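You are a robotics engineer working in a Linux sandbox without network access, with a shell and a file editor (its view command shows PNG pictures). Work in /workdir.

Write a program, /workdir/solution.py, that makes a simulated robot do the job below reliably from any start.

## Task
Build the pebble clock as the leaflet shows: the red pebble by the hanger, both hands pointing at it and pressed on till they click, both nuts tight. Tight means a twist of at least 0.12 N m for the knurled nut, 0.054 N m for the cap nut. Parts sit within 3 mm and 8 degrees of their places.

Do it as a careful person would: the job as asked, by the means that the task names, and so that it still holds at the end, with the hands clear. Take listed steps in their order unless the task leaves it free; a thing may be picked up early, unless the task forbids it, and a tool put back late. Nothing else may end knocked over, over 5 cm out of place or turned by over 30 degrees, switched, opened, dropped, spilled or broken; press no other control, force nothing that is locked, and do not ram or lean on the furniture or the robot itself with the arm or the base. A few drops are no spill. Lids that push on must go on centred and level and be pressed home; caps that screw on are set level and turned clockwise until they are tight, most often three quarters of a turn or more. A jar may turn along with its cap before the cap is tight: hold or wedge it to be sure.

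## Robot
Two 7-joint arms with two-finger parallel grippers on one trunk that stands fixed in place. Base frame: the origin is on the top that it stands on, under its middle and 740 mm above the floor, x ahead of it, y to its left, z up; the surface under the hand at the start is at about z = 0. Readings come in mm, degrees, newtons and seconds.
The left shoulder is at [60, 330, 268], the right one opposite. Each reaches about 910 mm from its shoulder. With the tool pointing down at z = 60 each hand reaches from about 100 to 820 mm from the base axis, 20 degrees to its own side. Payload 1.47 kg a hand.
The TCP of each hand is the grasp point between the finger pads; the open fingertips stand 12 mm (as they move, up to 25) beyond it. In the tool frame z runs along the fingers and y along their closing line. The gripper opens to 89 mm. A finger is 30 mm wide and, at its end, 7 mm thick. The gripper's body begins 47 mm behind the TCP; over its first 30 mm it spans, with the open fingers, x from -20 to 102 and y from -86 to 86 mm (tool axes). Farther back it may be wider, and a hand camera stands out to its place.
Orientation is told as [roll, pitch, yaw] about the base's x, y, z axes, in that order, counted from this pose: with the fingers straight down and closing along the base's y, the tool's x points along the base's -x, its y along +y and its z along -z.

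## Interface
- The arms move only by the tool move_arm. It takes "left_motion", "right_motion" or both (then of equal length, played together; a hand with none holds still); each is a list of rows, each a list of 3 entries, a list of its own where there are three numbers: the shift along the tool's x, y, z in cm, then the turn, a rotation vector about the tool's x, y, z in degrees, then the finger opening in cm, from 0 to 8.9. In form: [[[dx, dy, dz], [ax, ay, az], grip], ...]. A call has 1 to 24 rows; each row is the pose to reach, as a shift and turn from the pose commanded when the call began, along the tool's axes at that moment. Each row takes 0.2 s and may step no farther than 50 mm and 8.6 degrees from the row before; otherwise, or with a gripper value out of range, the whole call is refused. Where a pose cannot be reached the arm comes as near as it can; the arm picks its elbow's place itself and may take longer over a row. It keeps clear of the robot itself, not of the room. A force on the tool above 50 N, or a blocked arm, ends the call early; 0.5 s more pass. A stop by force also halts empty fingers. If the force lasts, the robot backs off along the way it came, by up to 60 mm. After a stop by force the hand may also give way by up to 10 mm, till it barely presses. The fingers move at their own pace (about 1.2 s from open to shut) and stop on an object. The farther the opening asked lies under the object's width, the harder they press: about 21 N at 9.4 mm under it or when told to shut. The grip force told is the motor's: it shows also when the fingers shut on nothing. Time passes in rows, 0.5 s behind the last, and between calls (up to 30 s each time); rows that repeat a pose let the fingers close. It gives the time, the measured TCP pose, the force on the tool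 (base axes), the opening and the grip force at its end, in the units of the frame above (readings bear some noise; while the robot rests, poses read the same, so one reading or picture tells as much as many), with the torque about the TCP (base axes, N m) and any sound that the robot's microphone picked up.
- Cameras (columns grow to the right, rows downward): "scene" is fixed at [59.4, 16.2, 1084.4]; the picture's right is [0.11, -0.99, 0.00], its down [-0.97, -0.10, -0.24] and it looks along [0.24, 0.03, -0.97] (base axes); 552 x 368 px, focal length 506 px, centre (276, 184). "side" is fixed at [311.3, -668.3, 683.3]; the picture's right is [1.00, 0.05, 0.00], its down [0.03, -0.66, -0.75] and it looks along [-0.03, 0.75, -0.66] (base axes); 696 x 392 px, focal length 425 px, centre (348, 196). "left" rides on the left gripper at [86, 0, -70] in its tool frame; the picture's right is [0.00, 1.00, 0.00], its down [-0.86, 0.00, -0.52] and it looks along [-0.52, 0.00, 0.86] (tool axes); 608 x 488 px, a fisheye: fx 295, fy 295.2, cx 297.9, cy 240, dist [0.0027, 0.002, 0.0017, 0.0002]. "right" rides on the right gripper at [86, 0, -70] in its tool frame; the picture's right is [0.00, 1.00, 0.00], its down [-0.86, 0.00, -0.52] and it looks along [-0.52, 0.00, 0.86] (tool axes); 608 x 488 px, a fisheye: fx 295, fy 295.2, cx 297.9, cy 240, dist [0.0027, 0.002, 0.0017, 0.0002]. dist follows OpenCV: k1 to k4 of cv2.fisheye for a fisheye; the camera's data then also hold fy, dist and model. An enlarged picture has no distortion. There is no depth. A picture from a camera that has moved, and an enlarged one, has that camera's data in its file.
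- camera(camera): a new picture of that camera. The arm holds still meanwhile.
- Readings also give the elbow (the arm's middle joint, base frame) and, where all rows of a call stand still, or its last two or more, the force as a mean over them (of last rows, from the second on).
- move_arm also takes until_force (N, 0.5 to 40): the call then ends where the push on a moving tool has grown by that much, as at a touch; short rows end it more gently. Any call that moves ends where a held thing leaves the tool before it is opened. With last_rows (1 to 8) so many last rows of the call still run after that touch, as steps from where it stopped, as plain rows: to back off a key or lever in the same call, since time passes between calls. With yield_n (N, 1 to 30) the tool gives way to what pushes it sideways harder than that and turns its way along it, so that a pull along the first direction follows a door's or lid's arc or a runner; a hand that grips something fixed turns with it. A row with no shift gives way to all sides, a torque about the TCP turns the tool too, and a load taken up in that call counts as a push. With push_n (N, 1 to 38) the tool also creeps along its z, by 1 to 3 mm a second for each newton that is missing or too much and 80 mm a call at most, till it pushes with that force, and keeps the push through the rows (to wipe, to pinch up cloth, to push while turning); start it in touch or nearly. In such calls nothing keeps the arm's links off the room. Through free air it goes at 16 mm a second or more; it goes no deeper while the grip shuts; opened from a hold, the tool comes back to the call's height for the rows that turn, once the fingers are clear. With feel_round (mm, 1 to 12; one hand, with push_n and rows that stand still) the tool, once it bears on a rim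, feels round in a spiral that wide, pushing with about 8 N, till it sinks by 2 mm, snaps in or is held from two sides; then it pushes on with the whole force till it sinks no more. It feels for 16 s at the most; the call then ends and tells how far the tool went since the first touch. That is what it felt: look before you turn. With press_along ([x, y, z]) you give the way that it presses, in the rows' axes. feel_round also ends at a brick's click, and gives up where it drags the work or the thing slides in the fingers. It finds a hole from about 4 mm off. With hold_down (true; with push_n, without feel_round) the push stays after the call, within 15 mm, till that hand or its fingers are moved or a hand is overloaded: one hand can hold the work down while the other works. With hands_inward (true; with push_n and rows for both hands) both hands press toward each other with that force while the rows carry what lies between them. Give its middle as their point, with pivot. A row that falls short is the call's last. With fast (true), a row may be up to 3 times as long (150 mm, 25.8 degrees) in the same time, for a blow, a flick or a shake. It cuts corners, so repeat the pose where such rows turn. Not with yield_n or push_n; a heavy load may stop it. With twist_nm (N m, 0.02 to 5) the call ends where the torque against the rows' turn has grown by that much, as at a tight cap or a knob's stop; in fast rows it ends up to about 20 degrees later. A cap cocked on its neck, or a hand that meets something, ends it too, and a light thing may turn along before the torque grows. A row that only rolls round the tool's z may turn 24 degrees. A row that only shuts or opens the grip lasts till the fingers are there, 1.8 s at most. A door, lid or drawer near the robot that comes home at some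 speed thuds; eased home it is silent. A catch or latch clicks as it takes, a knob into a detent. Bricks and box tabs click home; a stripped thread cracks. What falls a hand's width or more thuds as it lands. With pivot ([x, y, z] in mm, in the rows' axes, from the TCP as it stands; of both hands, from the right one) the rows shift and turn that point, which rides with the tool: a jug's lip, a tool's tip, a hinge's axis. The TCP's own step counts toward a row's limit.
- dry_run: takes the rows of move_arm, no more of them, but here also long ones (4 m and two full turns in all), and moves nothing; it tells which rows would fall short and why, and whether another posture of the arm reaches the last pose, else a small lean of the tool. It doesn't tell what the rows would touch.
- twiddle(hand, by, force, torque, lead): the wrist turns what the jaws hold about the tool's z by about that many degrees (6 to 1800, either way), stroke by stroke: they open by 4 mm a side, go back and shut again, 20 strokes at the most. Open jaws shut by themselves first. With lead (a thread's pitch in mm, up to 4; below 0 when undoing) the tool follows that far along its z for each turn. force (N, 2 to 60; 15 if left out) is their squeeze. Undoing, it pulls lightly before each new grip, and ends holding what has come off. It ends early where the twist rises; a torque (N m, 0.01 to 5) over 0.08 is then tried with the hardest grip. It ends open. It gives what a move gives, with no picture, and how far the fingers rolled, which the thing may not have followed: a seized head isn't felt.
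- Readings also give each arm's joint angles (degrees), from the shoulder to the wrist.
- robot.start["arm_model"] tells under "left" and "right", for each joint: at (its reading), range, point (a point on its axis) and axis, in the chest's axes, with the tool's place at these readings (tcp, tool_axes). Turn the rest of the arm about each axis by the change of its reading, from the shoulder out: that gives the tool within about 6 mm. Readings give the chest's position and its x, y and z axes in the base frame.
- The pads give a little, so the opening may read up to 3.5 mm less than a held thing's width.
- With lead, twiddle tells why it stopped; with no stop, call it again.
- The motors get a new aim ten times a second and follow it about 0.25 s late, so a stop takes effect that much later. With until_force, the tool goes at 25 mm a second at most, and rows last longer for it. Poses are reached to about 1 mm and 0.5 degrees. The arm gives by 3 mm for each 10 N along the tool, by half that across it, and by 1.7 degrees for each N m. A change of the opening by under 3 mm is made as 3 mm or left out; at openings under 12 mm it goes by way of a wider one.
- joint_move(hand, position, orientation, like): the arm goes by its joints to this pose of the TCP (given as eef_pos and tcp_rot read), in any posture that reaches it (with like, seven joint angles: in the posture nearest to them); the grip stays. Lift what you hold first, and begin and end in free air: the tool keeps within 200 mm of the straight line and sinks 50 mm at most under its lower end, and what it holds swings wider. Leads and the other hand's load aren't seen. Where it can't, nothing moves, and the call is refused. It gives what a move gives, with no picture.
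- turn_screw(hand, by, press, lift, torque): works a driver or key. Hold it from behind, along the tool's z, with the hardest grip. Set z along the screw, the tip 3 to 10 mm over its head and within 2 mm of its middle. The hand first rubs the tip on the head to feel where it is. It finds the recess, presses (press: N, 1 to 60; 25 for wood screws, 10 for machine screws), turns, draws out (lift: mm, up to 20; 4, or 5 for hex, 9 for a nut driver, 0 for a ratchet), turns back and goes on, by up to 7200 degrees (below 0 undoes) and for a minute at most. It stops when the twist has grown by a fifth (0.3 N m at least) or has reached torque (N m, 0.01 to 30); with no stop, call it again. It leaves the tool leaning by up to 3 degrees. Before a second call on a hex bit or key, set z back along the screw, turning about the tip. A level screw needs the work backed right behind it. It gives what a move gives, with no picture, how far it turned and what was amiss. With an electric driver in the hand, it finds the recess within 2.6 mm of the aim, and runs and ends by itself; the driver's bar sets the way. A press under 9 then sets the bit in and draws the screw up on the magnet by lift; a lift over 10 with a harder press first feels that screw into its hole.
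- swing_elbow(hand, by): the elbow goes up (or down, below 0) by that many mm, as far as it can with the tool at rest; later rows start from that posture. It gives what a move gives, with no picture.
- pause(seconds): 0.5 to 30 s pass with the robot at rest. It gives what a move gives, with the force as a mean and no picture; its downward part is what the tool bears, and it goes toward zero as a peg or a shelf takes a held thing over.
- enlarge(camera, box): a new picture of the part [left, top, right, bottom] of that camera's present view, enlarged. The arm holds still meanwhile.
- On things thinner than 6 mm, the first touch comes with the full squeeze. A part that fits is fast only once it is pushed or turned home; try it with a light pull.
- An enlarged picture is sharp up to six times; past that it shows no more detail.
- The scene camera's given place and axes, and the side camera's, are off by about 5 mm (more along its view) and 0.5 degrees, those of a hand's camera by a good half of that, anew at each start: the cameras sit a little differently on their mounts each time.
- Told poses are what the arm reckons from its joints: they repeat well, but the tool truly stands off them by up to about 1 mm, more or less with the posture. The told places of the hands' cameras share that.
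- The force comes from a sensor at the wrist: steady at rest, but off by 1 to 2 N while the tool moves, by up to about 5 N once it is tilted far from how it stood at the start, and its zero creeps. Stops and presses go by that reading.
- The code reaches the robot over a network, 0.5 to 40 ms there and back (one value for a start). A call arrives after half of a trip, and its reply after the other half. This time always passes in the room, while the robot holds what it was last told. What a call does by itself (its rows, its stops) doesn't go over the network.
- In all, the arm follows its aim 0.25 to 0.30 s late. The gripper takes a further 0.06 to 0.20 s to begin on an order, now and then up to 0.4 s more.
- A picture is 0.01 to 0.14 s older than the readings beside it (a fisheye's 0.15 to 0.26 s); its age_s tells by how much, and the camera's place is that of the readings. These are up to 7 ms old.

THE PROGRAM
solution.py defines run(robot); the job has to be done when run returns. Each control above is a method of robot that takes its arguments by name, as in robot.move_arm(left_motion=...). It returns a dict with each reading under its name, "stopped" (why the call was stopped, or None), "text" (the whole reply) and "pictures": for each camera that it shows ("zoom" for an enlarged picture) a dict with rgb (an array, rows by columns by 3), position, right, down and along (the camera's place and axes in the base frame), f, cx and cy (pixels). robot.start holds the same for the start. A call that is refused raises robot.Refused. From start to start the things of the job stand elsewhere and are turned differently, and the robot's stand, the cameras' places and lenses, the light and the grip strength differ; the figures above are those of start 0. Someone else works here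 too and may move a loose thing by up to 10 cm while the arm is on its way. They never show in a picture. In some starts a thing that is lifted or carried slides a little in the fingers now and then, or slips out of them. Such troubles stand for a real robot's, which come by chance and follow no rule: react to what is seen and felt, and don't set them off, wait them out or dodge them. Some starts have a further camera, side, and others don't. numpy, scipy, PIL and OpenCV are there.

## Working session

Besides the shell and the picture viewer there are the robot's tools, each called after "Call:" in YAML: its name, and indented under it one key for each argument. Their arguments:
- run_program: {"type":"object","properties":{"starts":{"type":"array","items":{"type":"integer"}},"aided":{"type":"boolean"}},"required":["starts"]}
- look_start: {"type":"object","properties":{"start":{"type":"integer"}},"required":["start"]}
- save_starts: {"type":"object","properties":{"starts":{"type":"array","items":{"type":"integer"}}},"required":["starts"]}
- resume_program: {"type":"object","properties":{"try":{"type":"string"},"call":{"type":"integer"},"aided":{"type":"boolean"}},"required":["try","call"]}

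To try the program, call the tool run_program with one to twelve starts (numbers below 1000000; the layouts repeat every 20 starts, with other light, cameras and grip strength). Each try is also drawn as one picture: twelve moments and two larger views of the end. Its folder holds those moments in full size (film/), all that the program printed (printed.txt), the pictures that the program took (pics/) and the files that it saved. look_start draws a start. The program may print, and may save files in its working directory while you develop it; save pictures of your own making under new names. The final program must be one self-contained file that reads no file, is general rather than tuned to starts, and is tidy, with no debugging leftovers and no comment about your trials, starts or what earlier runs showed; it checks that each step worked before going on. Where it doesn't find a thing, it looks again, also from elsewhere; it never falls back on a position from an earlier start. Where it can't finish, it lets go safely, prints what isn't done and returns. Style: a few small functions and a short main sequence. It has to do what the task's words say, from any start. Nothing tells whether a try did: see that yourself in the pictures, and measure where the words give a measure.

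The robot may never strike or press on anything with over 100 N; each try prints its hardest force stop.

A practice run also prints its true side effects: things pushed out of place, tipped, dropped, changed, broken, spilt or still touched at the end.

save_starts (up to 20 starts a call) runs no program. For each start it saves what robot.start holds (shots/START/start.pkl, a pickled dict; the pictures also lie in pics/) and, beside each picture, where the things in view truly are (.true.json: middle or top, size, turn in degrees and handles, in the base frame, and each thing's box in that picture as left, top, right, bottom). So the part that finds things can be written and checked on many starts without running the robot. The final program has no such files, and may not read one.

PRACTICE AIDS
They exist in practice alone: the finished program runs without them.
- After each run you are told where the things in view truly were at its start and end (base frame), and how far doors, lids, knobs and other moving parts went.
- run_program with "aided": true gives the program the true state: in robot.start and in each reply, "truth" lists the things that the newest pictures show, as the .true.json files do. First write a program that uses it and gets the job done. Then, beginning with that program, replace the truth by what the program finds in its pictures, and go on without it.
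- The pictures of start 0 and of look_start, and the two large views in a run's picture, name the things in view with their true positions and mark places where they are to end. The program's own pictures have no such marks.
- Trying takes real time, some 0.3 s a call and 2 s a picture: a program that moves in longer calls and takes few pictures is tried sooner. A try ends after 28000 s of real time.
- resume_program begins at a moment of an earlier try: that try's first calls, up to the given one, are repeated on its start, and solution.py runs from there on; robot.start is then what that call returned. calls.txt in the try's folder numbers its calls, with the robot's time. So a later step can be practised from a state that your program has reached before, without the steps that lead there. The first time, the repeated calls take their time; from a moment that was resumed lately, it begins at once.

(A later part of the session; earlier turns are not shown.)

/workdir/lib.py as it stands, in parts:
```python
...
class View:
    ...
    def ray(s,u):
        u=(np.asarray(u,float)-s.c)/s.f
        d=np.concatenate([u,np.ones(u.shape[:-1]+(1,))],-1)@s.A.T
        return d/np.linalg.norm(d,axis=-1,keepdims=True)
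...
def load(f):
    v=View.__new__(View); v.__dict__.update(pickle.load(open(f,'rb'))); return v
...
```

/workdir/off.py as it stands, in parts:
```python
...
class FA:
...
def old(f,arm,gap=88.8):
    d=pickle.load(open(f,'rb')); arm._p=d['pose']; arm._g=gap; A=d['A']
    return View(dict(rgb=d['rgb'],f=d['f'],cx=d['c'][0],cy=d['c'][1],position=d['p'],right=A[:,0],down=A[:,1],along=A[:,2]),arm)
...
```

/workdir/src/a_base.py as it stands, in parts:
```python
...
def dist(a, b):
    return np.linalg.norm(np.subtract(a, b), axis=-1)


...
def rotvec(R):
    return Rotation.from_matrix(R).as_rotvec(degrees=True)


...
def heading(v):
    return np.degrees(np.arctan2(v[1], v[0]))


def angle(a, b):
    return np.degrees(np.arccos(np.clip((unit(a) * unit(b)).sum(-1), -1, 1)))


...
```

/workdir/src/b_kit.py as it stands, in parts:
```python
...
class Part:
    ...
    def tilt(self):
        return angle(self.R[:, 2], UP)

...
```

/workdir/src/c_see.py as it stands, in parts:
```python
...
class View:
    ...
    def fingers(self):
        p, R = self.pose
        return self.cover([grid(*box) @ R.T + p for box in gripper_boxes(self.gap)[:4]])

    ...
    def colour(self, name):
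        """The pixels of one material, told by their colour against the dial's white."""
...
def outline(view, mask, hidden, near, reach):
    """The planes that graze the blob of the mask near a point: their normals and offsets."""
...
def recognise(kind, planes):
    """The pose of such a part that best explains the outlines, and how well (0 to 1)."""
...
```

```bash
cd /workdir && cat lib.py && cat off.py t1.py tr.py mont.py
```

```text
import numpy as np, cv2, time, pickle, traceback
from scipy.spatial.transform import Rotation as Rot
from scipy.optimize import least_squares
DOWN=np.diag([-1.,1.,-1.]); UP=np.array([0,0,1.])
def unit(v):
    v=np.asarray(v,float); return v/np.linalg.norm(v)
def rot(v): return Rot.from_rotvec(np.asarray(v,float),degrees=True).as_matrix()
def rv(R): return Rot.from_matrix(R).as_rotvec(degrees=True)
def rpy(r,p,y): return Rot.from_euler('xyz',[r,p,y],degrees=True).as_matrix()@DOWN
def tool(yaw,lean=0): return rpy(0,lean,yaw)   # lean>0 lifts the camera's side
def ring(c):
    a=np.radians(c[3]+30*np.arange(12))
    return np.c_[c[0]+68*np.cos(a),c[1]+68*np.sin(a),np.full(12,c[2])]
class View:
    def __init__(s,pic,mount,pose=None):
        s.rgb=pic['rgb']; s.f=pic['f']; s.c=np.array([pic['cx'],pic['cy']]); s.pose=pose
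        A=np.array([pic['right'],pic['down'],pic['along']]).T
        u,_,v=np.linalg.svd(A); s.A0=u@v; s.p0=np.array(pic['position']); s.set(mount)
    def set(s,m):
        s.p=s.p0+s.A0@m[:3]; s.A=s.A0@rot(m[3:6]); return s
    def px(s,P):
        d=(np.asarray(P,float)-s.p)@s.A
        return d[...,:2]/d[...,2:]*s.f+s.c
    def ray(s,u):
        u=(np.asarray(u,float)-s.c)/s.f
        d=np.concatenate([u,np.ones(u.shape[:-1]+(1,))],-1)@s.A.T
        return d/np.linalg.norm(d,axis=-1,keepdims=True)
    def on(s,u,z):
        d=s.ray(u); return s.p+d*((z-s.p[2])/d[...,2:])
def spots(v):
    g=v.rgb.astype(np.float32).mean(2)
    bg=cv2.morphologyEx(cv2.GaussianBlur(g,(0,0),1.5),cv2.MORPH_CLOSE,cv2.getStructuringElement(cv2.MORPH_ELLIPSE,(41,41)))
    q=cv2.GaussianBlur(g,(0,0),.8)/bg
    n,lab,stt,cen=cv2.connectedComponentsWithStats((q<.72).astype(np.uint8))
    return cen[1:][(stt[1:,4]>50)&(stt[1:,4]<900)]
class Arm:
    def __init__(s,b,h):
        s.b=b; s.h=h; s.robot=b.robot; s.grip=min(89,b.last[h+'_finger_gap']); s.mount=np.zeros(6)
        m=(b.robot.start.get('arm_model') or MODEL)[h]; s.m=m
        s.q0=np.array(m['at']); s.pts=np.array(m['point'])+[0,0,268]; s.ax=np.array([unit(a) for a in m['axis']])
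        s.tcp0=np.array(m['tcp'])+[0,0,268]; s.R0=np.array(m['tool_axes']).T; s.lim=np.array(m['range'])
        s.side=1 if h=='left' else -1
    def get(s,k): return s.b.last[s.h+'_'+k]
    def pose(s): return np.array(s.get('eef_pos'),float),rpy(*s.get('tcp_rot'))
    def fk(s,q):
        R=np.eye(3); t=np.zeros(3); P=[]; A=[]
        for p,a,d in zip(s.pts,s.ax,q-s.q0):
            P.append(R@p+t); A.append(R@a); S=rot(a*d); t=t+R@(p-S@p); R=R@S
        return R@s.tcp0+t,R@s.R0,np.array(P),np.array(A)
    def ik(s,p,R,q=None):
        base=s.pts[0]; az=np.degrees(np.arctan2(p[1]-base[1],p[0]-base[0]))
        if q is None:
            q=np.array([az*s.ax[0][2],0,0,110,0,60,0.]); S=s.fk(q)[1]
            q[6]=np.degrees(np.arctan2(np.cross(S[:,0],R[:,0])[2],S[:,0]@R[:,0]))*s.fk(q)[3][6][2]
        q=np.array(q,float); W=np.array([1,1,.05,1,1,1,1])
        for i in range(60):
            t,S,P,A=s.fk(q); e=np.r_[p-t,np.radians(rv(R@S.T))*200]
            if np.linalg.norm(e)<.05: return q
            J=np.r_[np.cross(A,t-P).T,A.T*200]
            dq=np.degrees(W*(J.T@np.linalg.solve((J*W)@J.T+30*np.eye(6),e)))
            q=np.clip(q+dq/max(1,abs(dq).max()/20),s.lim[:,0]+2,s.lim[:,1]-2)
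    def jump(s,p,R,q=None):
        q=s.ik(np.array(p,float),R,q)
        k={} if q is None else dict(like=list(q))
        return s.b.call('joint_move',hand=s.h,position=[float(x) for x in p],orientation=list(Rot.from_matrix(R@DOWN).as_euler('xyz',degrees=True)),**k)
    def go(s,p=None,R=None,grip=None,step=45,hold=0,**k):
        p0,R0=s.pose()
        p=p0 if p is None else np.asarray(p,float); R=R0 if R is None else R
        if grip is not None: s.grip=grip
        d=R0.T@(p-p0); a=rv(R0.T@R)
        n=int(max(1,np.ceil(np.linalg.norm(d)/step),np.ceil(np.linalg.norm(a)/8.3)))
        if n+hold>24:
            s.go((p+p0)/2,R0@rot(a/2),step=step,**k)
            return s.go(p,R,step=step,hold=hold,**k)
        return s.rows([(d*min(i,n)/n,a*min(i,n)/n) for i in range(1,n+1+hold)],**k)
    def rows(s,L,**k):
        return s.b.call('move_arm',**{s.h+'_motion':[[list(np.array(d)/10),list(np.array(a,float)),s.grip/10] for d,a in L]},**k)
    def still(s,n=2,grip=None,**k):
        if grip is not None: s.grip=grip
        return s.rows([([0,0,0],[0,0,0])]*n,**k)
    def by(s,d,**k):
        d=s.pose()[1].T@np.array(d,float); n=int(np.ceil(np.linalg.norm(d)/k.pop('step',20)))
        return s.rows([(d*i/n,[0,0,0]) for i in range(1,n+1)],**k)
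    def exact(s,p,R=None,tol=0.35,**k):
        R=s.pose()[1] if R is None else R
        for i in range(5):
            r=s.go(p,R,hold=2,**k); q,S=s.pose()
            if np.linalg.norm((q-p)[:2])<tol and np.linalg.norm(rv(S.T@R))<.4: break
        return r
    def look(s,P,rad):
        p,R=s.pose(); c=p+R@[86.5,0,-70]; d=(np.array(P)-c)@R
        x,y,z=d[1],-.857*d[0]-.516*d[2],-.516*d[0]+.857*d[2]
        r=max(np.hypot(x,y),1e-6); u=np.array([298,240])+295*np.arctan2(r,z)*np.array([x,y])/r
        w=295*rad/np.linalg.norm(d)
        box=np.clip(np.round(np.r_[u-w,u+w]),0,[608,488,608,488])
        z=s.b.call('enlarge',camera=s.h,box=[int(b) for b in box])['pictures']['zoom']
        return View(z,s.mount,s.pose())
    def st(s,r=None):
        r=r or s.b.last; h=s.h
        return '%s %s F%s M%s g%.1f/%.1f %s %s'%(r[h+'_eef_pos'],r[h+'_tcp_rot'],r[h+'_ft_force'],r[h+'_moment'],r[h+'_finger_gap'],r[h+'_grip_force'],'',[e[:110] for e in extra(r)])
class Bot:
    def __init__(s,robot):
        s.robot=robot; s.last=robot.start; s.L=Arm(s,'left'); s.R=Arm(s,'right')
    def call(s,name,**k):
        r=getattr(s.robot,name)(**k)
        if 'left_eef_pos' in r: s.last=r
        return r
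def calibrate(a,C):
    V=[]
    for yaw,lean in ((-30,0),(-120,0),(-210,0),(-120,25),(-120,-20)):
        R=tool(yaw,lean); p=C-R[:,2]*115+R[:,0]*20
        a.jump(p,R); a.still(3); V.append(a.look(C,90))
    H=[spots(v) for v in V]
    def res(x):
        out=[]
        for v,hh in zip(V,H):
            u=v.set(x[:6]).px(ring(x[6:])); d=np.linalg.norm(u[:,None]-hh[None],axis=2)
            out.append((u-hh[d.argmin(1)])*np.linalg.norm(v.p-x[6:9])/v.f)
        return np.array(out)
    best=min((least_squares(lambda x:np.r_[res(x).ravel(),x[:3]*.02],np.r_[np.zeros(6),C,y],loss='soft_l1',f_scale=.5) for y in (0,15)),key=lambda s:s.cost)
    r=res(best.x); print('cal',a.h,np.round(best.x,2).tolist(),np.round(np.median(r,1),2).tolist())
    a.mount=best.x[:6]; return best.x[6:]
def keep(n,v):
    cv2.imwrite(n+'.png',v.rgb[:,:,::-1]); pickle.dump(v.__dict__,open(n+'.pkl','wb'))
def load(f):
    v=View.__new__(View); v.__dict__.update(pickle.load(open(f,'rb'))); return v
def extra(r):
    return [l for l in r['text'].split('\n') if not l.startswith(('left_','right_','chest','clock','left joints','right joints'))]
def dial_truth(T):
    d=[t for t in T if t['name']=='clock dial'][0]; a=np.radians(d['yaw']+90)
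    return np.array([d['centre'][0]-14.5*np.cos(a),d['centre'][1]-14.5*np.sin(a),37.]),d['yaw']+90
def run(robot):
    import contextlib
    t0=time.time()
    with open('log.txt','w') as f, contextlib.redirect_stdout(f):
        try: main(robot)
        except Exception: traceback.print_exc(file=f)
        print('real',time.time()-t0)
MODEL={'left': {'at': [-71.32, -19.49, 47.52, 118.53, 14.73, 75.35, 150.73], 'range': [[-175.0, 175.0], [-116.0, 118.0], [-175.0, 175.0], [-3.0, 181.0], [-175.0, 175.0], [-95.0, 178.0], [-175.0, 175.0]], 'point': [[60.0, 330.0, 0.0], [60.0, 330.0, 0.0], [28.7, 237.4, 276.3], [76.1, 256.7, 288.1], [391.3, 410.8, 274.2], [391.3, 410.8, 274.2], [457.6, 448.0, 177.2]], 'axis': [[0.0, 0.0, -1.0], [-0.9473, 0.3204, 0.0], [0.1069, 0.316, -0.9427], [-0.417, 0.875, 0.246], [-0.844, -0.4732, 0.2524], [-0.4891, 0.8723, 0.0], [-0.0005, -0.0003, 1.0]], 'slides': [False, False, False, False, False, False, False], 'tcp': [457.7, 448.0, 27.4], 'tool_axes': [[-1.0, -0.0002, -0.0005], [-0.0002, 1.0, 0.0003], [0.0005, 0.0003, -1.0]]}, 'right': {'at': [31.05, 11.23, 11.17, 82.94, -2.16, 86.03, -137.88], 'range': [[-175.0, 175.0], [-116.0, 118.0], [-175.0, 175.0], [-3.0, 181.0], [-175.0, 175.0], [-95.0, 178.0], [-175.0, 175.0]], 'point': [[60.0, -330.0, 0.0], [60.0, -330.0, 0.0], [108.9, -300.6, 287.4], [146.9, -265.8, 277.4], [406.1, -35.0, 331.0], [406.1, -35.0, 331.0], [462.5, 16.0, 234.0]], 'axis': [[0.0, 0.0, 1.0], [-0.5158, 0.8567, 0.0], [0.1668, 0.1005, 0.9809], [-0.6688, 0.7425, 0.0377], [0.7395, 0.6696, -0.0691], [-0.6712, 0.7413, 0.0001], [0.0001, 0.0002, -1.0]], 'slides': [False, False, False, False, False, False, False], 'tcp': [462.5, 16.0, 84.2], 'tool_axes': [[-1.0, -0.0008, -0.0001], [-0.0008, 1.0, 0.0002], [0.0001, 0.0002, -1.0]]}}
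def tr(b,P,r=25):
    T=[t for t in b.last.get('truth',[]) if np.linalg.norm(np.array(t['centre'])-P)<r and 'dial' not in t['name']]
    return [(t['name'][:4],t['centre'],t['yaw'],t['tilt'],t['foot_top_z']) for t in T]
def named(T,n): return [t for t in T if t['name']==n][0]
def viewpose(P,az,el,d):
    R=tool(az+180,np.clip(el-49,-22,15)); a,e=np.radians([az,el])
    c=np.array(P)+d*np.array([np.cos(a)*np.cos(e),np.sin(a)*np.cos(e),np.sin(e)])
    return c-R@[86.5,0,-70],R
import glob,pickle,time,sys
exec(''.join(open(f).read() for f in sorted(glob.glob('/workdir/src/[a-d]_*.py'))))
from tr import truth
from mont import mont
class FA:
    def __init__(s): s.mount=np.zeros(6); s.bias=np.zeros(3); s.white=np.full(3,200.)
    def pose(s): return s._p
    def gap(s): return s._g
def old(f,arm,gap=88.8):
    d=pickle.load(open(f,'rb')); arm._p=d['pose']; arm._g=gap; A=d['A']
    return View(dict(rgb=d['rgb'],f=d['f'],cx=d['c'][0],cy=d['c'][1],position=d['p'],right=A[:,0],down=A[:,1],along=A[:,2]),arm)
def whiten(views,dial):
    for a in set(v.arm for v in views):
        P=dial.at(np.vstack([circle(r,FACE) for r in (30,45,85)]))
        a.white=np.median(np.vstack([lookup(v.rgb,v.px(P))[v.shows(P)] for v in views if v.arm is a]),0)
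exec(open('off.py').read())
ims=[]
for d in sorted(glob.glob('runs/01[89]_start*')):
    s=int(d.split('start')[1]); T=truth(s); D,DL,dy=pickle.load(open(d+'/cal.pkl','rb'))
    a,b=FA(),FA(); a.bias[2]=34-D[2]; b.bias[2]=34-DL[2]
    V=[old(f'{d}/r{k}.pkl',a) for k in range(4)]+[old(f'{d}/l{k}.pkl',b) for k in range(4)]
    t0=time.time(); t=Table(); d0=find_dial(V); whiten(V,d0); d1=refine_dial(d0,V); t.dial=turn_to_hanger(d1,V); t1=time.time()
    t.map(V); t2=time.time(); S=t.strays(V); t3=time.time(); H=t.heights(); t4=time.time()
    U=[]
    for c,p in S:
        if not any(c==c2 and dist(p[:2],q[:2])<22 for c2,q in U): U.append((c,p))
    print(s,np.round(t.dial.p[:2]-(D[:2]+DL[:2])/2,2),round(wrap(t.dial.yaw-dy),1),len(t.blocks),len(U),np.round([t1-t0,t2-t1,t3-t2,t4-t3],1),
      'miss',[(x['name'],x['centre']) for x in T if 'dial' not in x['name'] and min(dist(p[:2],x['centre'][:2]) for c,p in U)>12],
      'extra',[(c,p.round().tolist()) for c,p in U if min(dist(p[:2],x['centre'][:2]) for x in T)>12])
    im=cv2.applyColorMap(np.uint8(np.sqrt(H/285)*255),cv2.COLORMAP_JET)
    for c,p in U: cv2.circle(im,tuple(cells(p).astype(int)),9,dict(red=(0,0,255),dark=(0,0,0),brass=(0,255,255))[c],-1)
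    cv2.putText(im,str(s),(20,80),0,3,(255,255,255),5)
    ims.append(cv2.resize(im,None,fx=.3,fy=.3,interpolation=cv2.INTER_AREA))
mont(ims,'v/a.png',4)
import json,glob
def truth(s):
    T={}
    for f in glob.glob(f'/workdir/shots/{s}/pics/*.true.json'):
        for t in json.load(open(f))['things']:
            T[(t['name'],tuple(t['centre']))]=t
    return list(T.values())
if __name__=='__main__':
  for s in range(20):
    print('--',s)
    g=[]
    for t in sorted(truth(s),key=lambda t:t['name']):
        if t['size']==[22.0, 19.0, 26.0] and t['tilt']==0: g.append(t['centre']); continue
        print('  ',t['name'][:7],[int(x) for x in t['centre']],[int(x) for x in t['size']],int(t['yaw']),t['tilt'],[int(x) for x in t['foot_top_z']],{k:v for k,v in t.items() if k not in('name','centre','size','yaw','tilt','foot_top_z','box')} or '')
    import numpy as np
    print('   grey',len(g),np.min(g,0),np.max(g,0))
import sys,cv2,numpy as np
def mont(files,out,cols=2,scale=1.0,label=True):
    ims=[]
    for f in files:
        im=cv2.imread(f) if isinstance(f,str) else f
        if scale!=1: im=cv2.resize(im,None,fx=scale,fy=scale,interpolation=cv2.INTER_CUBIC if scale>1 else cv2.INTER_AREA)
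        else: im=im.copy()
        if label and isinstance(f,str): cv2.putText(im,f.split('/')[-1][:-4],(3,14),0,0.5,(0,255,255),1)
        ims.append(im)
    h=max(i.shape[0] for i in ims); w=max(i.shape[1] for i in ims)
    rows=(len(ims)+cols-1)//cols
    M=np.zeros((rows*h,cols*w,3),np.uint8)
    for k,i in enumerate(ims):
        M[k//cols*h:k//cols*h+i.shape[0],k%cols*w:k%cols*w+i.shape[1]]=i
    cv2.imwrite(out,M)
if __name__=='__main__':
    mont(sys.argv[4:],sys.argv[1],int(sys.argv[2]),float(sys.argv[3]))
```

View /workdir/start0/pics/000_scene.png

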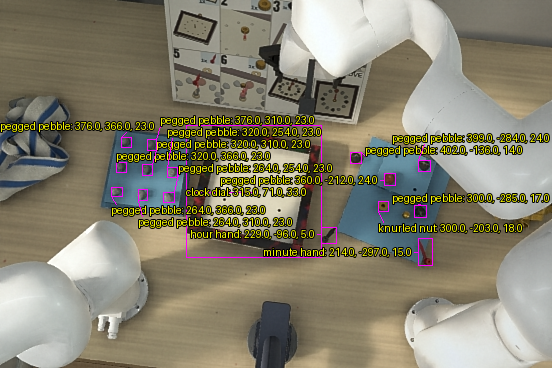

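```bash
cd /workdir && python3 tr.py && ls runs runs/019_start0 runs/012* runs/013* runs/016* runs/017* | head -150; nproc; free -g
```

```text
-- 0
   clock d [315, 71, 33] [240, 269, 66] -95 0 [0, 67] 
   hour ha [229, -96, 5] [15, 46, 9] -125 0 [0, 9] 
   knurled [300, -203, 18] [21, 21, 8] 74 0 [14, 22] 
   minute  [214, -297, 15] [15, 62, 9] -55 26 [-1, 31] 
   pegged  [360, -212, 24] [26, 23, 29] -168 0 [10, 39] 
   pegged  [300, -285, 17] [25, 23, 28] 76 66 [-2, 35] 
   pegged  [402, -136, 14] [25, 23, 28] -154 0 [0, 28] 
   pegged  [399, -284, 24] [25, 23, 28] -113 0 [10, 38] 
   grey 8 [264. 254.  23.] [376. 366.  23.]
-- 1
   clock d [228, 94, 33] [240, 269, 66] 70 0 [0, 67] 
   hour ha [228, -106, 13] [15, 46, 9] -26 0 [8, 17] 
   knurled [240, -158, 18] [21, 21, 8] 90 0 [14, 22] 
   minute  [228, -322, 5] [15, 62, 9] 127 0 [0, 9] 
   pegged  [311, -72, 14] [26, 23, 29] -39 160 [-5, 33] 
   pegged  [299, -210, 24] [25, 23, 28] 14 0 [10, 38] 
   pegged  [393, -159, 14] [25, 23, 28] 136 0 [0, 28] 
   pegged  [405, -235, 14] [25, 23, 28] 7 0 [0, 28] 
   grey 8 [214. 304.  23.] [326. 416.  23.]
-- 2
   clock d [237, 38, 33] [240, 269, 66] -82 0 [0, 67] 
   hour ha [185, -123, 6] [15, 46, 9] -2 90 [-3, 16] 
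   knurled [240, -208, 18] [21, 21, 8] 90 0 [14, 22] 
   minute  [184, -389, 5] [15, 62, 9] 136 0 [0, 9] 
   pegged  [300, -200, 24] [26, 23, 29] -152 0 [10, 39] 
   pegged  [300, -260, 24] [25, 23, 28] 14 0 [10, 38] 
   pegged  [321, -154, 22] [25, 23, 28] -167 0 [8, 36] 
   pegged  [430, -248, 14] [25, 23, 28] -26 0 [0, 28] 
   grey 8 [216. 254.  23.] [329. 367.  23.]
-- 3
   clock d [341, 68, 33] [240, 269, 66] -95 0 [0, 67] 
   hour ha [227, -155, 13] [15, 46, 9] -60 0 [8, 17] 
   knurled [281, -226, 18] [21, 21, 8] 86 0 [14, 22] 
   minute  [244, -332, 13] [15, 62, 9] -96 0 [8, 17] 
   pegged  [341, -223, 24] [26, 23, 29] -157 0 [10, 39] 
   pegged  [336, -282, 24] [25, 23, 28] 9 0 [10, 38] 
   pegged  [417, -111, 14] [25, 23, 28] 42 0 [0, 28] 
   pegged  [480, -230, 14] [25, 23, 28] 42 0 [0, 28] 
   grey 8 [264. 254.  23.] [376. 366.  23.]
-- 4
   clock d [306, 75, 33] [240, 269, 66] -90 0 [0, 67] 
   hour ha [300, -94, 5] [15, 46, 9] 85 0 [0, 9] 
   knurled [290, -208, 18] [21, 21, 8] 90 0 [14, 22] 
   minute  [205, -355, 5] [15, 62, 9] 95 0 [0, 9] 
   pegged  [350, -200, 24] [26, 23, 29] -152 0 [10, 39] 
   pegged  [350, -260, 24] [25, 23, 28] 14 0 [10, 38] 
   pegged  [425, -61, 10] [25, 23, 28] -48 86 [-8, 27] 
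   pegged  [476, -228, 14] [25, 23, 28] -66 0 [0, 28] 
   grey 8 [262. 251.  23.] [377. 365.  23.]
-- 5
   clock d [326, 55, 33] [240, 269, 66] -85 0 [0, 67] 
   hour ha [215, -104, 5] [15, 46, 9] -80 0 [0, 9] 
   knurled [290, -208, 18] [21, 21, 8] 90 0 [14, 22] 
   minute  [230, -367, 5] [15, 62, 9] 173 0 [0, 9] 
   pegged  [349, -200, 24] [26, 23, 29] -152 0 [10, 39] 
   pegged  [349, -260, 24] [25, 23, 28] 14 0 [10, 38] 
   pegged  [444, -192, 14] [25, 23, 28] -139 0 [0, 28] 
   pegged  [496, -234, 14] [25, 23, 28] -3 119 [-8, 35] 
   grey 8 [264. 254.  23.] [376. 366.  23.]
-- 6
   clock d [332, 36, 33] [240, 269, 66] -100 0 [0, 67] 
   hour ha [103, -77, 5] [15, 46, 9] 23 0 [0, 9] 
   knurled [285, -228, 18] [21, 21, 8] 102 0 [14, 22] 
   minute  [202, -336, 9] [15, 62, 9] 70 11 [-1, 19] 
   pegged  [342, -208, 24] [26, 23, 29] -141 0 [10, 39] 
   pegged  [354, -266, 24] [25, 23, 28] 26 0 [10, 38] 
   pegged  [404, -138, 22] [25, 23, 28] -125 0 [8, 36] 
   pegged  [409, -255, 24] [25, 23, 28] -86 0 [10, 38] 
   grey 8 [264. 254.  23.] [376. 366.  23.]
-- 7
   clock d [281, -6, 33] [240, 269, 66] -10 0 [0, 67] 
   hour ha [169, -209, 13] [15, 46, 9] -65 0 [8, 17] 
   knurled [240, -258, 18] [21, 21, 8] 90 0 [14, 22] 
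   minute  [62, -188, 5] [15, 62, 9] -48 0 [0, 9] 
   pegged  [287, -149, 11] [26, 23, 29] 21 64 [-11, 32] 
   pegged  [299, -310, 24] [25, 23, 28] 14 0 [10, 38] 
   pegged  [413, -211, 14] [25, 23, 28] 98 0 [0, 28] 
   pegged  [411, -320, 14] [25, 23, 28] -143 0 [0, 28] 
   grey 8 [214. 204.  23.] [326. 316.  23.]
-- 8
   clock d [336, 56, 33] [240, 269, 66] -91 0 [0, 67] 
   hour ha [254, -121, 9] [15, 46, 9] 42 20 [-2, 21] 
   knurled [274, -205, 18] [21, 21, 8] 85 0 [14, 22] 
   minute  [191, -333, 9] [15, 62, 9] 135 12 [-1, 19] 
   pegged  [334, -202, 24] [26, 23, 29] -157 0 [10, 39] 
   pegged  [329, -262, 24] [25, 23, 28] 9 0 [10, 38] 
   pegged  [474, -202, 14] [25, 23, 28] 71 0 [0, 28] 
   pegged  [504, -254, 14] [25, 23, 28] -173 0 [0, 28] 
   grey 8 [264. 254.  23.] [376. 366.  23.]
-- 9
   clock d [341, 37, 33] [240, 269, 66] -91 0 [0, 67] 
   hour ha [241, -125, 10] [15, 46, 9] -17 15 [-1, 20] 
   knurled [290, -208, 18] [21, 21, 8] 90 0 [14, 22] 
   minute  [290, -396, 5] [15, 62, 9] -93 0 [0, 9] 
   pegged  [350, -200, 24] [26, 23, 29] -152 0 [10, 39] 
   pegged  [350, -260, 24] [25, 23, 28] 14 0 [10, 38] 
   pegged  [421, -158, 22] [25, 23, 28] 92 0 [8, 36] 
   pegged  [458, -240, 14] [25, 23, 28] 17 0 [0, 28] 
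   grey 8 [264. 254.  23.] [376. 366.  23.]
-- 10
   clock d [296, 48, 33] [240, 269, 66] -92 0 [0, 67] 
   hour ha [203, -142, 6] [15, 46, 9] 95 90 [-3, 16] 
   knurled [298, -224, 18] [21, 21, 8] 86 0 [14, 22] 
   minute  [226, -308, 13] [15, 62, 9] -81 0 [8, 17] 
   pegged  [358, -221, 24] [26, 23, 29] -157 0 [10, 39] 
   pegged  [353, -281, 24] [25, 23, 28] 9 0 [10, 38] 
   pegged  [401, -106, 14] [25, 23, 28] 96 0 [0, 28] 
   pegged  [456, -306, 14] [25, 23, 28] 55 0 [0, 28] 
   grey 8 [264. 254.  23.] [376. 366.  23.]
-- 11
   clock d [270, 40, 33] [240, 269, 66] 82 0 [0, 67] 
   hour ha [239, -130, 10] [15, 46, 9] 108 30 [-1, 22] 
   knurled [290, -208, 18] [21, 21, 8] 90 0 [14, 22] 
   minute  [180, -375, 5] [15, 62, 9] 39 0 [0, 9] 
   pegged  [349, -200, 24] [26, 23, 29] -152 0 [10, 39] 
   pegged  [308, -249, 22] [25, 23, 28] -17 0 [8, 36] 
   pegged  [461, -214, 14] [25, 23, 28] -148 0 [0, 28] 
   pegged  [478, -269, 14] [25, 23, 28] 93 0 [0, 28] 
   grey 8 [264. 254.  23.] [376. 366.  23.]
-- 12
   clock d [307, 40, 33] [240, 269, 66] -89 0 [0, 67] 
   hour ha [237, -116, 5] [15, 46, 9] 69 0 [0, 9] 
   knurled [290, -208, 18] [21, 21, 8] 90 0 [14, 22] 
   minute  [341, -368, 5] [15, 62, 9] 157 0 [0, 9] 
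   pegged  [349, -200, 24] [26, 23, 29] -152 0 [10, 39] 
   pegged  [349, -260, 24] [25, 23, 28] 14 0 [10, 38] 
   pegged  [398, -147, 22] [25, 23, 28] -104 0 [8, 36] 
   pegged  [454, -225, 14] [25, 23, 28] -64 0 [0, 28] 
   grey 8 [264. 254.  23.] [376. 366.  23.]
-- 13
   clock d [294, 50, 33] [240, 269, 66] -87 0 [0, 67] 
   hour ha [108, -129, 5] [15, 46, 9] 154 0 [0, 9] 
   knurled [313, -223, 18] [21, 21, 8] 95 0 [14, 22] 
   minute  [175, -240, 5] [15, 62, 9] 34 0 [0, 9] 
   pegged  [372, -209, 24] [26, 23, 29] -147 0 [10, 39] 
   pegged  [377, -269, 24] [25, 23, 28] 19 0 [10, 38] 
   pegged  [423, -110, 14] [25, 23, 28] 2 0 [0, 28] 
   pegged  [434, -263, 24] [25, 23, 28] -92 0 [10, 38] 
   grey 8 [264. 254.  23.] [376. 366.  23.]
-- 14
   clock d [326, 30, 33] [240, 269, 66] 8 0 [0, 67] 
   hour ha [242, -160, 13] [15, 46, 9] -1 0 [8, 17] 
   knurled [290, -208, 18] [21, 21, 8] 90 0 [14, 22] 
   minute  [268, -430, 5] [15, 62, 9] -173 0 [0, 9] 
   pegged  [349, -200, 24] [26, 23, 29] -152 0 [10, 39] 
   pegged  [349, -260, 24] [25, 23, 28] 14 0 [10, 38] 
   pegged  [465, -180, 14] [25, 23, 28] -19 0 [0, 28] 
   pegged  [446, -267, 14] [25, 23, 28] -90 0 [0, 28] 
   grey 8 [264. 254.  23.] [376. 366.  23.]
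-- 15
   clock d [317, 50, 33] [240, 269, 66] -88 0 [0, 67] 
   hour ha [158, -108, 5] [15, 46, 9] 116 0 [0, 9] 
   knurled [283, -224, 18] [21, 21, 8] 92 0 [14, 22] 
   minute  [203, -361, 10] [15, 62, 9] -10 10 [0, 20] 
   pegged  [260, -123, 14] [26, 23, 29] 41 173 [-2, 30] 
   pegged  [344, -274, 24] [25, 23, 28] 16 0 [10, 38] 
   pegged  [438, -162, 14] [25, 23, 28] -158 0 [0, 28] 
   pegged  [483, -250, 14] [25, 23, 28] -47 0 [0, 28] 
   grey 8 [264. 254.  23.] [376. 366.  23.]
-- 16
   clock d [333, 68, 33] [240, 269, 66] -88 0 [0, 67] 
   hour ha [154, -77, 5] [15, 46, 9] -66 0 [0, 9] 
   knurled [292, -226, 18] [21, 21, 8] 93 0 [14, 22] 
   minute  [254, -357, 10] [15, 62, 9] 12 11 [0, 21] 
   pegged  [351, -215, 24] [26, 23, 29] -149 0 [10, 39] 
   pegged  [354, -275, 24] [25, 23, 28] 17 0 [10, 38] 
   pegged  [467, -73, 10] [25, 23, 28] -81 58 [-10, 30] 
   pegged  [458, -253, 14] [25, 23, 28] 51 0 [0, 28] 
   grey 8 [264. 254.  23.] [376. 366.  23.]
-- 17
   clock d [298, 44, 33] [240, 269, 66] -94 0 [0, 67] 
   hour ha [130, -171, 5] [15, 46, 9] 141 0 [0, 9] 
   knurled [290, -208, 18] [21, 21, 8] 90 0 [14, 22] 
   minute  [255, -302, 13] [15, 62, 9] -90 0 [8, 17] 
   pegged  [350, -200, 24] [26, 23, 29] -152 0 [10, 39] 
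   pegged  [350, -260, 24] [25, 23, 28] 14 0 [10, 38] 
   pegged  [470, -119, 14] [25, 23, 28] -160 0 [0, 28] 
   pegged  [463, -294, 9] [25, 23, 28] 124 71 [-10, 28] 
   grey 8 [264. 254.  23.] [376. 366.  23.]
-- 18
   clock d [318, 14, 33] [240, 269, 66] -90 0 [0, 67] 
   hour ha [161, -167, 5] [15, 46, 9] -52 0 [0, 9] 
   knurled [290, -258, 18] [21, 21, 8] 90 0 [14, 22] 
   minute  [252, -436, 5] [15, 62, 9] 80 0 [0, 9] 
   pegged  [349, -250, 24] [26, 23, 29] -152 0 [10, 39] 
   pegged  [349, -310, 24] [25, 23, 28] 14 0 [10, 38] 
   pegged  [441, -190, 14] [25, 23, 28] 98 0 [0, 28] 
   pegged  [463, -299, 14] [25, 23, 28] -172 0 [0, 28] 
   grey 8 [264. 204.  23.] [376. 316.  23.]
-- 19
   clock d [317, 106, 33] [240, 269, 66] 173 0 [0, 67] 
   hour ha [189, -101, 13] [15, 46, 9] -114 25 [-1, 27] 
   knurled [271, -151, 18] [21, 21, 8] 93 0 [14, 22] 
   minute  [278, -337, 5] [15, 62, 9] 93 0 [0, 9] 
   pegged  [298, -156, 17] [26, 23, 29] 62 64 [-1, 36] 
   pegged  [330, -205, 24] [25, 23, 28] 12 0 [10, 38] 
   pegged  [464, -126, 14] [25, 23, 28] -74 0 [0, 28] 
   pegged  [387, -207, 24] [25, 23, 28] -99 0 [10, 38] 
   grey 8 [264. 304.  23.] [376. 416.  23.]
runs:
002_start9
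003_start9
004_start0
004_start1
004_start10
004_start15
004_start7
005_start9
006_start9
007_start9
008_start9
009_start9
010_start9
011_start12
012_start9
013_start14
014_start14
015_start14
016_start14
017_start14
018_start7
019_start0
019_start1
019_start10
019_start11
019_start13
019_start15
019_start2
019_start3
019_start4
019_start5
019_start6
019_start8

runs/012_start9:
black00.pkl
black00.png
black01.pkl
black01.png
black02.pkl
black02.png
black03.pkl
black03.png
black04.pkl
black04.png
black05.pkl
black05.png
black06.pkl
black06.png
black07.pkl
black07.png
black08.pkl
black08.png
black09.pkl
black09.png
black10.pkl
black10.png
black11.pkl
black11.png
black12.pkl
black12.png
black13.pkl
black13.png
black14.pkl
black14.png
black15.pkl
black15.png
black16.pkl
black16.png
black17.pkl
black17.png
black18.pkl
black18.png
black19.pkl
black19.png
black20.pkl
black20.png
black21.pkl
black21.png
black22.pkl
black22.png
calls.txt
film
film.png
grey00.pkl
grey00.png
grey01.pkl
grey01.png
grey02.pkl
grey02.png
grey03.pkl
grey03.png
grey04.pkl
grey04.png
grey05.pkl
grey05.png
grey06.pkl
grey06.png
grey07.pkl
grey07.png
grey08.pkl
grey08.png
grey09.pkl
grey09.png
grey10.pkl
grey10.png
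grey11.pkl
grey11.png
grey12.pkl
grey12.png
grey13.pkl
grey13.png
grey14.pkl
grey14.png
grey15.pkl
grey15.png
grey16.pkl
grey16.png
grey17.pkl
grey17.png
grey18.pkl
grey18.png
grey19.pkl
grey19.png
grey20.pkl
grey20.png
grey21.pkl
grey21.png
grey22.pkl
grey22.png
log.txt
pics
printed.txt
red00.pkl
red00.png
red01.pkl
red01.png
red02.pkl
red02.png
red03.pkl
red03.png
red04.pkl
red04.png
red05.pkl
red05.png
red06.pkl
red06.png
red07.pkl
red07.png
2
               total        used        free      shared  buff/cache   available
Mem:               3           0           3           0           0           3
Swap:              0           0           0
```

```bash
cd /workdir && python3 mont.py v/a.png 4 0.65 runs/018_start7/{r0,r1,r2,r3,l0,l1,l2,l3}.png && python3 mont.py v/b.png 6 0.4 runs/012_start9/{red00,red05,red12,red20,black00,black05,black12,black20,grey00,grey05,grey12,grey20}.png $(ls runs/013*/n*.png | head -6) $(ls runs/016*/*.png | grep -v film | head -12); ls runs/013* runs/016* runs/017* | tr '\n' ' '
```

```text
runs/013_start14: calls.txt film film.png log.txt n0.pkl n0.png n3.pkl n3.png n4.pkl n4.png n5.pkl n5.png pics printed.txt s0.pkl s0.png solution.py  runs/016_start14: a0.pkl a0.png a1.pkl a1.png c0.pkl c0.png c1.pkl c1.png calls.txt d0.pkl d0.png d1.pkl d1.png e0.pkl e0.png e1.pkl e1.png f0.pkl f0.png f1.pkl f1.png film film.png g0.pkl g0.png g1.pkl g1.png h0.pkl h0.png h1.pkl h1.png log.txt pics printed.txt solution.py  runs/017_start14: a.pkl a.png b.pkl b.png c.pkl c.png calls.txt d.pkl d.png e.pkl e.png f.pkl f.png film film.png g0.pkl g0.png g1.pkl g1.png g2.pkl g2.png log.txt pics printed.txt solution.py 
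```

View /workdir/v/a.png

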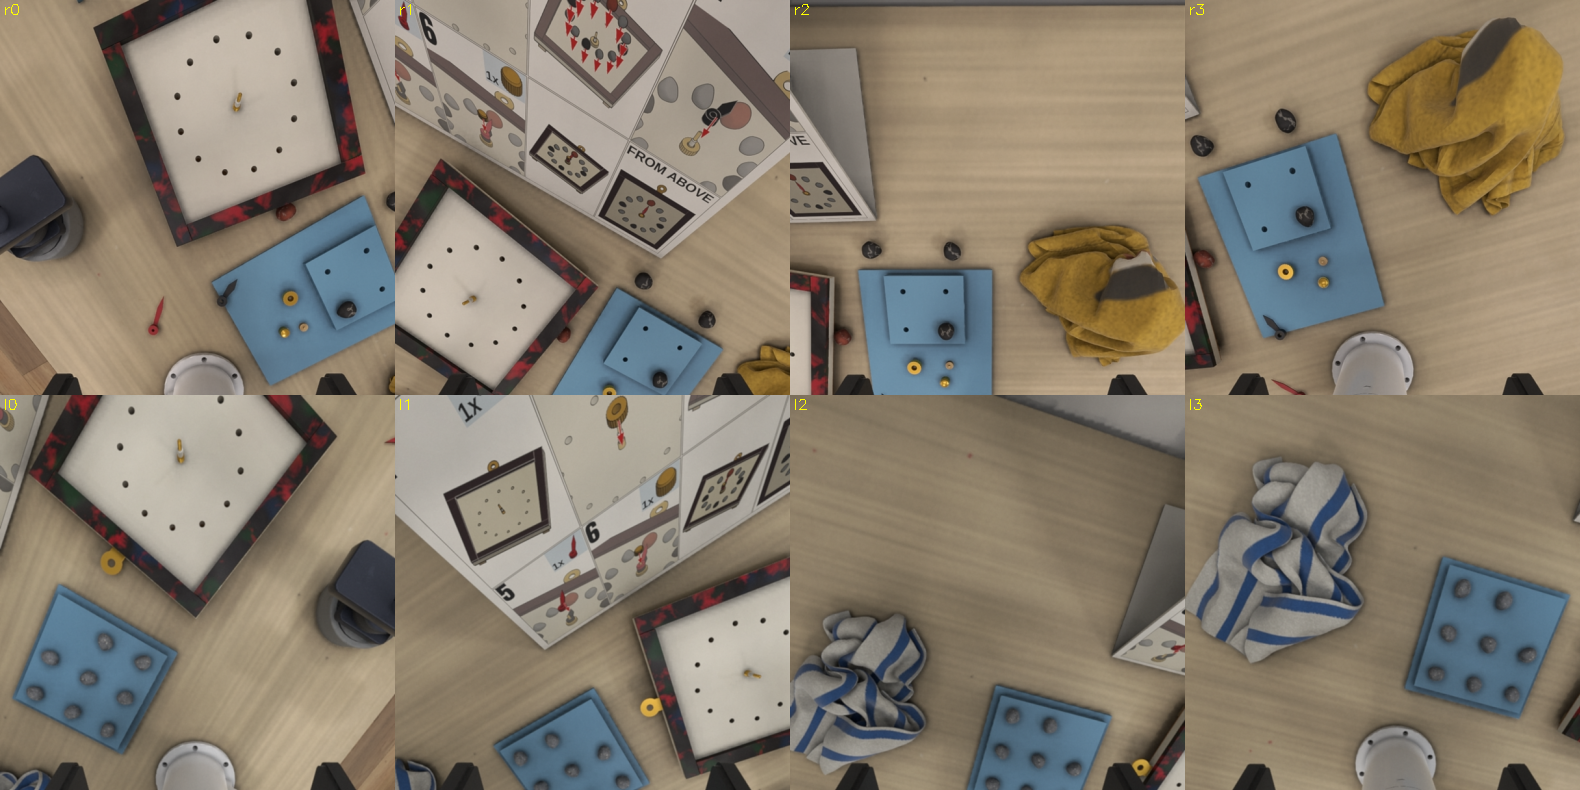

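View /workdir/v/b.png

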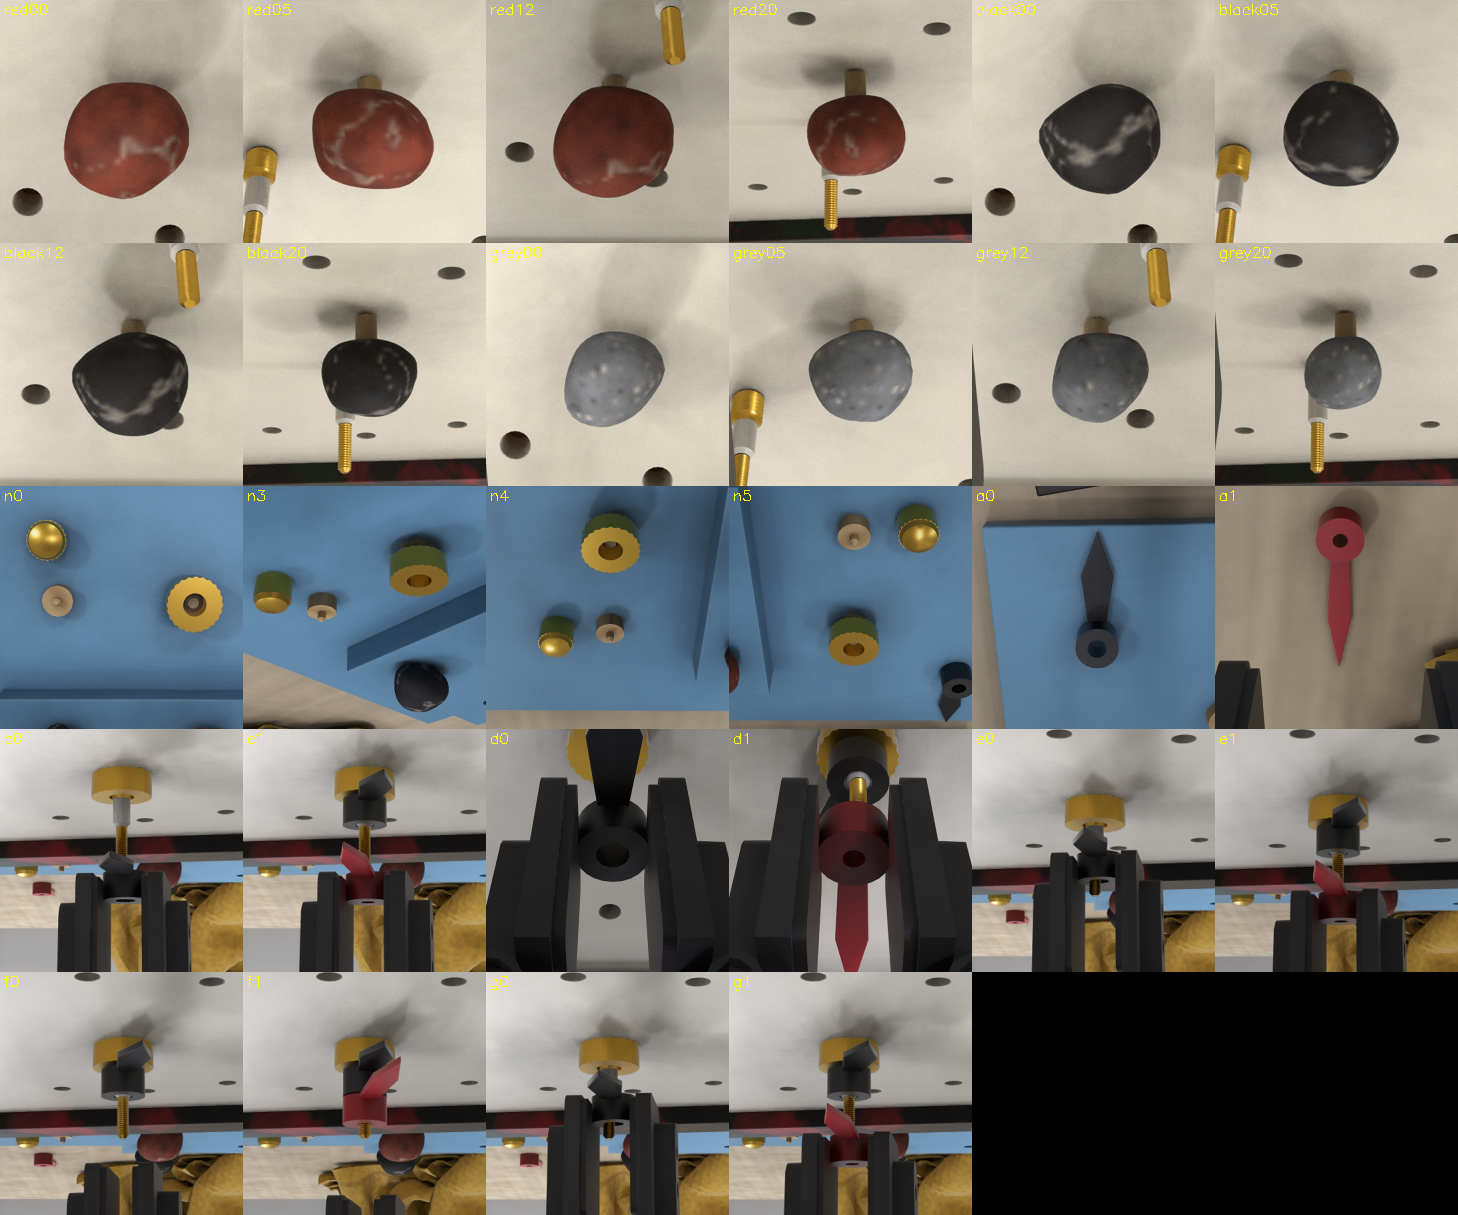

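```bash
cd /workdir && cat > t2.py <<'EOF'
exec(open('off.py').read())
rng=np.random.default_rng(0)
for name in ('red','black','grey'):
    a=FA(); V=[old(f,a) for f in sorted(glob.glob(f'runs/012_start9/{name}*.pkl'))]
    a.white=np.median(V[0].rgb[:60].reshape(-1,3),0)
    # rough centre
    A=np.zeros((3,3)); b=np.zeros(3)
    for v in V:
        d=v.ray([304,304]); M=np.eye(3)-np.outer(d,d); A+=M; b+=M@v.p
    P=np.linalg.solve(A,b); kind=name+' pebble'
    PL=[outline(v,v.colour(COLOURS[kind]),v.fingers(),P,12) for v in V]
    print(name,P.round(1),[len(p) for p in PL],[int(90-angle(v.p-P,UP)) for v in V],[int(heading(v.p-P)) for v in V],dist(V[0].p,P))
    t0=time.time(); ref,s=recognise(kind,np.vstack(PL)); print(' all',ref.p.round(2),ref.tilt().round(1),s.round(2),time.time()-t0)
    for k in range(6):
        I=rng.choice(len(V),3,replace=False); pl=np.vstack([PL[i] for i in I]); t0=time.time()
        out=[]
        for kk in [k for k in COLOURS if COLOURS[k]==COLOURS[kind]]:
            q,s=recognise(kk,pl); out.append((kk[:5],round(s,2))+((np.round(q.p-ref.p,1).tolist(),round(np.linalg.norm(rotvec(q.R@ref.R.T)),1)) if kk==kind else ()))
        print('  ',I,out,round(time.time()-t0,1))
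EOF
python3 t2.py; python3 - <<'EOF'
import pickle,glob,numpy as np
for d in sorted(glob.glob('/workdir/runs/01[89]_start*')):
    D,DL,dy=pickle.load(open(d+'/cal.pkl','rb')); print(d[-8:],np.round(D[2],2),np.round(DL[2],2),np.round(D[:2]-DL[:2],2))
EOF
```

```text
red [314.9   2.2  47. ] [87, 85, 82, 84, 89, 92, 90, 85, 85, 89, 90, 90, 94, 166, 176, 94, 92, 88, 86, 78, 82, 85, 85] [69, 69, 69, 69, 45, 45, 44, 44, 45, 44, 45, 44, 44, 22, 22, 22, 22, 22, 22, 22, 22, 22, 22] [91, 170, -108, -28, -29, -59, -89, -119, -149, -179, 150, 120, 90, 110, 132, 154, 176, -161, -139, -117, -95, -73, -51] 197.13326310636336
 all [313.12   0.49  55.6 ] 146.7 0.0 0.33905839920043945
   [14 11 17] [('red p', np.float64(0.01), [-4.9, 1.3, 2.5], np.float64(26.7)), ('minut', np.float64(0.08))] 0.2
   [22  1  0] [('red p', np.float64(0.0), [1.1, 2.4, -3.6], np.float64(150.3)), ('minut', np.float64(0.09))] 0.1
   [13 11 20] [('red p', np.float64(0.02), [3.2, 2.5, 0.3], np.float64(136.8)), ('minut', np.float64(0.12))] 0.2
   [15 12 13] [('red p', np.float64(0.02), [0.6, 6.6, -0.1], np.float64(146.3)), ('minut', np.float64(0.09))] 0.2
   [17 15  5] [('red p', np.float64(0.0), [1.2, 2.0, -3.9], np.float64(164.2)), ('minut', np.float64(0.11))] 0.2
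   [18 12  0] [('red p', np.float64(0.0), [1.3, 2.2, -3.7], np.float64(133.2)), ('minut', np.float64(0.09))] 0.2
black [314.9   2.2  47. ] [80, 80, 83, 82, 90, 86, 90, 94, 86, 83, 88, 90, 91, 176, 192, 89, 87, 89, 78, 82, 93, 79, 91] [69, 69, 69, 69, 45, 45, 45, 45, 45, 45, 45, 44, 44, 22, 22, 22, 22, 22, 22, 22, 22, 22, 22] [90, 170, -108, -28, -28, -59, -89, -119, -149, -179, 150, 120, 90, 110, 132, 154, 176, -161, -139, -117, -95, -73, -51] 196.44175568650448
 all [314.57  -1.13  53.29] 112.6 0.0 0.3053591251373291
   [ 3 17  2] [('black', np.float64(0.0), [1.3, 3.4, -2.1], np.float64(99.5)), ('grey ', np.float64(0.0)), ('hour ', np.float64(0.07))] 0.2
   [ 6 11  1] [('black', np.float64(0.0), [0.6, 3.7, -1.4], np.float64(116.4)), ('grey ', np.float64(0.0)), ('hour ', np.float64(0.01))] 0.2
   [ 0 22  8] [('black', np.float64(0.0), [2.8, 4.2, -3.9], np.float64(166.3)), ('grey ', np.float64(0.0)), ('hour ', np.float64(0.04))] 0.2
   [22 11 14] [('black', np.float64(0.01), [1.6, 3.5, 0.2], np.float64(129.6)), ('grey ', np.float64(0.02)), ('hour ', np.float64(0.08))] 0.3
   [16  8 10] [('black', np.float64(0.0), [0.3, 3.7, -1.8], np.float64(79.9)), ('grey ', np.float64(0.0)), ('hour ', np.float64(0.09))] 0.2
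   [20  8 15] [('black', np.float64(0.0), [0.3, 3.6, -2.1], np.float64(177.3)), ('grey ', np.float64(0.0)), ('hour ', np.float64(0.08))] 0.2
grey [315.    2.2  46.8] [70, 70, 73, 74, 78, 82, 78, 75, 74, 75, 74, 84, 77, 205, 89, 79, 79, 68, 67, 68, 80, 82, 72] [69, 69, 69, 69, 45, 45, 45, 45, 45, 45, 45, 44, 44, 22, 22, 22, 22, 22, 22, 22, 22, 22, 22] [91, 170, -108, -28, -29, -58, -88, -119, -149, -179, 150, 120, 90, 110, 132, 154, 176, -161, -139, -117, -95, -73, -51] 196.77288869331068
 all [309.32   0.83  51.02] 57.3 0.0 0.250638484954834
   [17 16 15] [('black', np.float64(0.0)), ('grey ', np.float64(0.0), [3.6, 1.7, -2.0], np.float64(42.6)), ('hour ', np.float64(0.13))] 0.2
   [ 2 12 16] [('black', np.float64(0.0)), ('grey ', np.float64(0.0), [4.7, 0.8, -1.0], np.float64(147.7)), ('hour ', np.float64(0.1))] 0.2
   [7 9 6] [('black', np.float64(0.0)), ('grey ', np.float64(0.0), [5.0, 1.8, -0.6], np.float64(145.6)), ('hour ', np.float64(0.11))] 0.2
   [21 18  1] [('black', np.float64(0.0)), ('grey ', np.float64(0.0), [4.7, 1.3, -0.2], np.float64(145.6)), ('hour ', np.float64(0.1))] 0.2
   [ 5 12 14] [('black', np.float64(0.0)), ('grey ', np.float64(0.0), [1.2, -0.2, -0.5], np.float64(106.9)), ('hour ', np.float64(0.05))] 0.2
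   [11 12  7] [('black', np.float64(0.0)), ('grey ', np.float64(0.0), [3.8, 1.4, -1.1], np.float64(80.1)), ('hour ', np.float64(0.09))] 0.3
8_start7 33.31 34.29 [-0.21  0.69]
9_start0 33.61 34.62 [-0.37  0.27]
9_start1 33.61 33.45 [-0.82  0.26]
_start10 33.92 33.78 [1.28 0.2 ]
_start11 33.88 32.86 [0.35 0.08]
_start13 33.31 34.38 [0.51 0.88]
_start15 33.11 33.03 [ 0.49 -0.76]
9_start2 33.09 33.82 [-0.52 -0.97]
9_start3 33.43 34.22 [0.19 0.52]
9_start4 33.57 34.02 [0.59 0.51]
9_start5 33.64 33.86 [-0.64  0.09]
9_start6 33.66 33.61 [-0.3   0.99]
9_start8 34.13 33.97 [ 1.08 -0.12]
```

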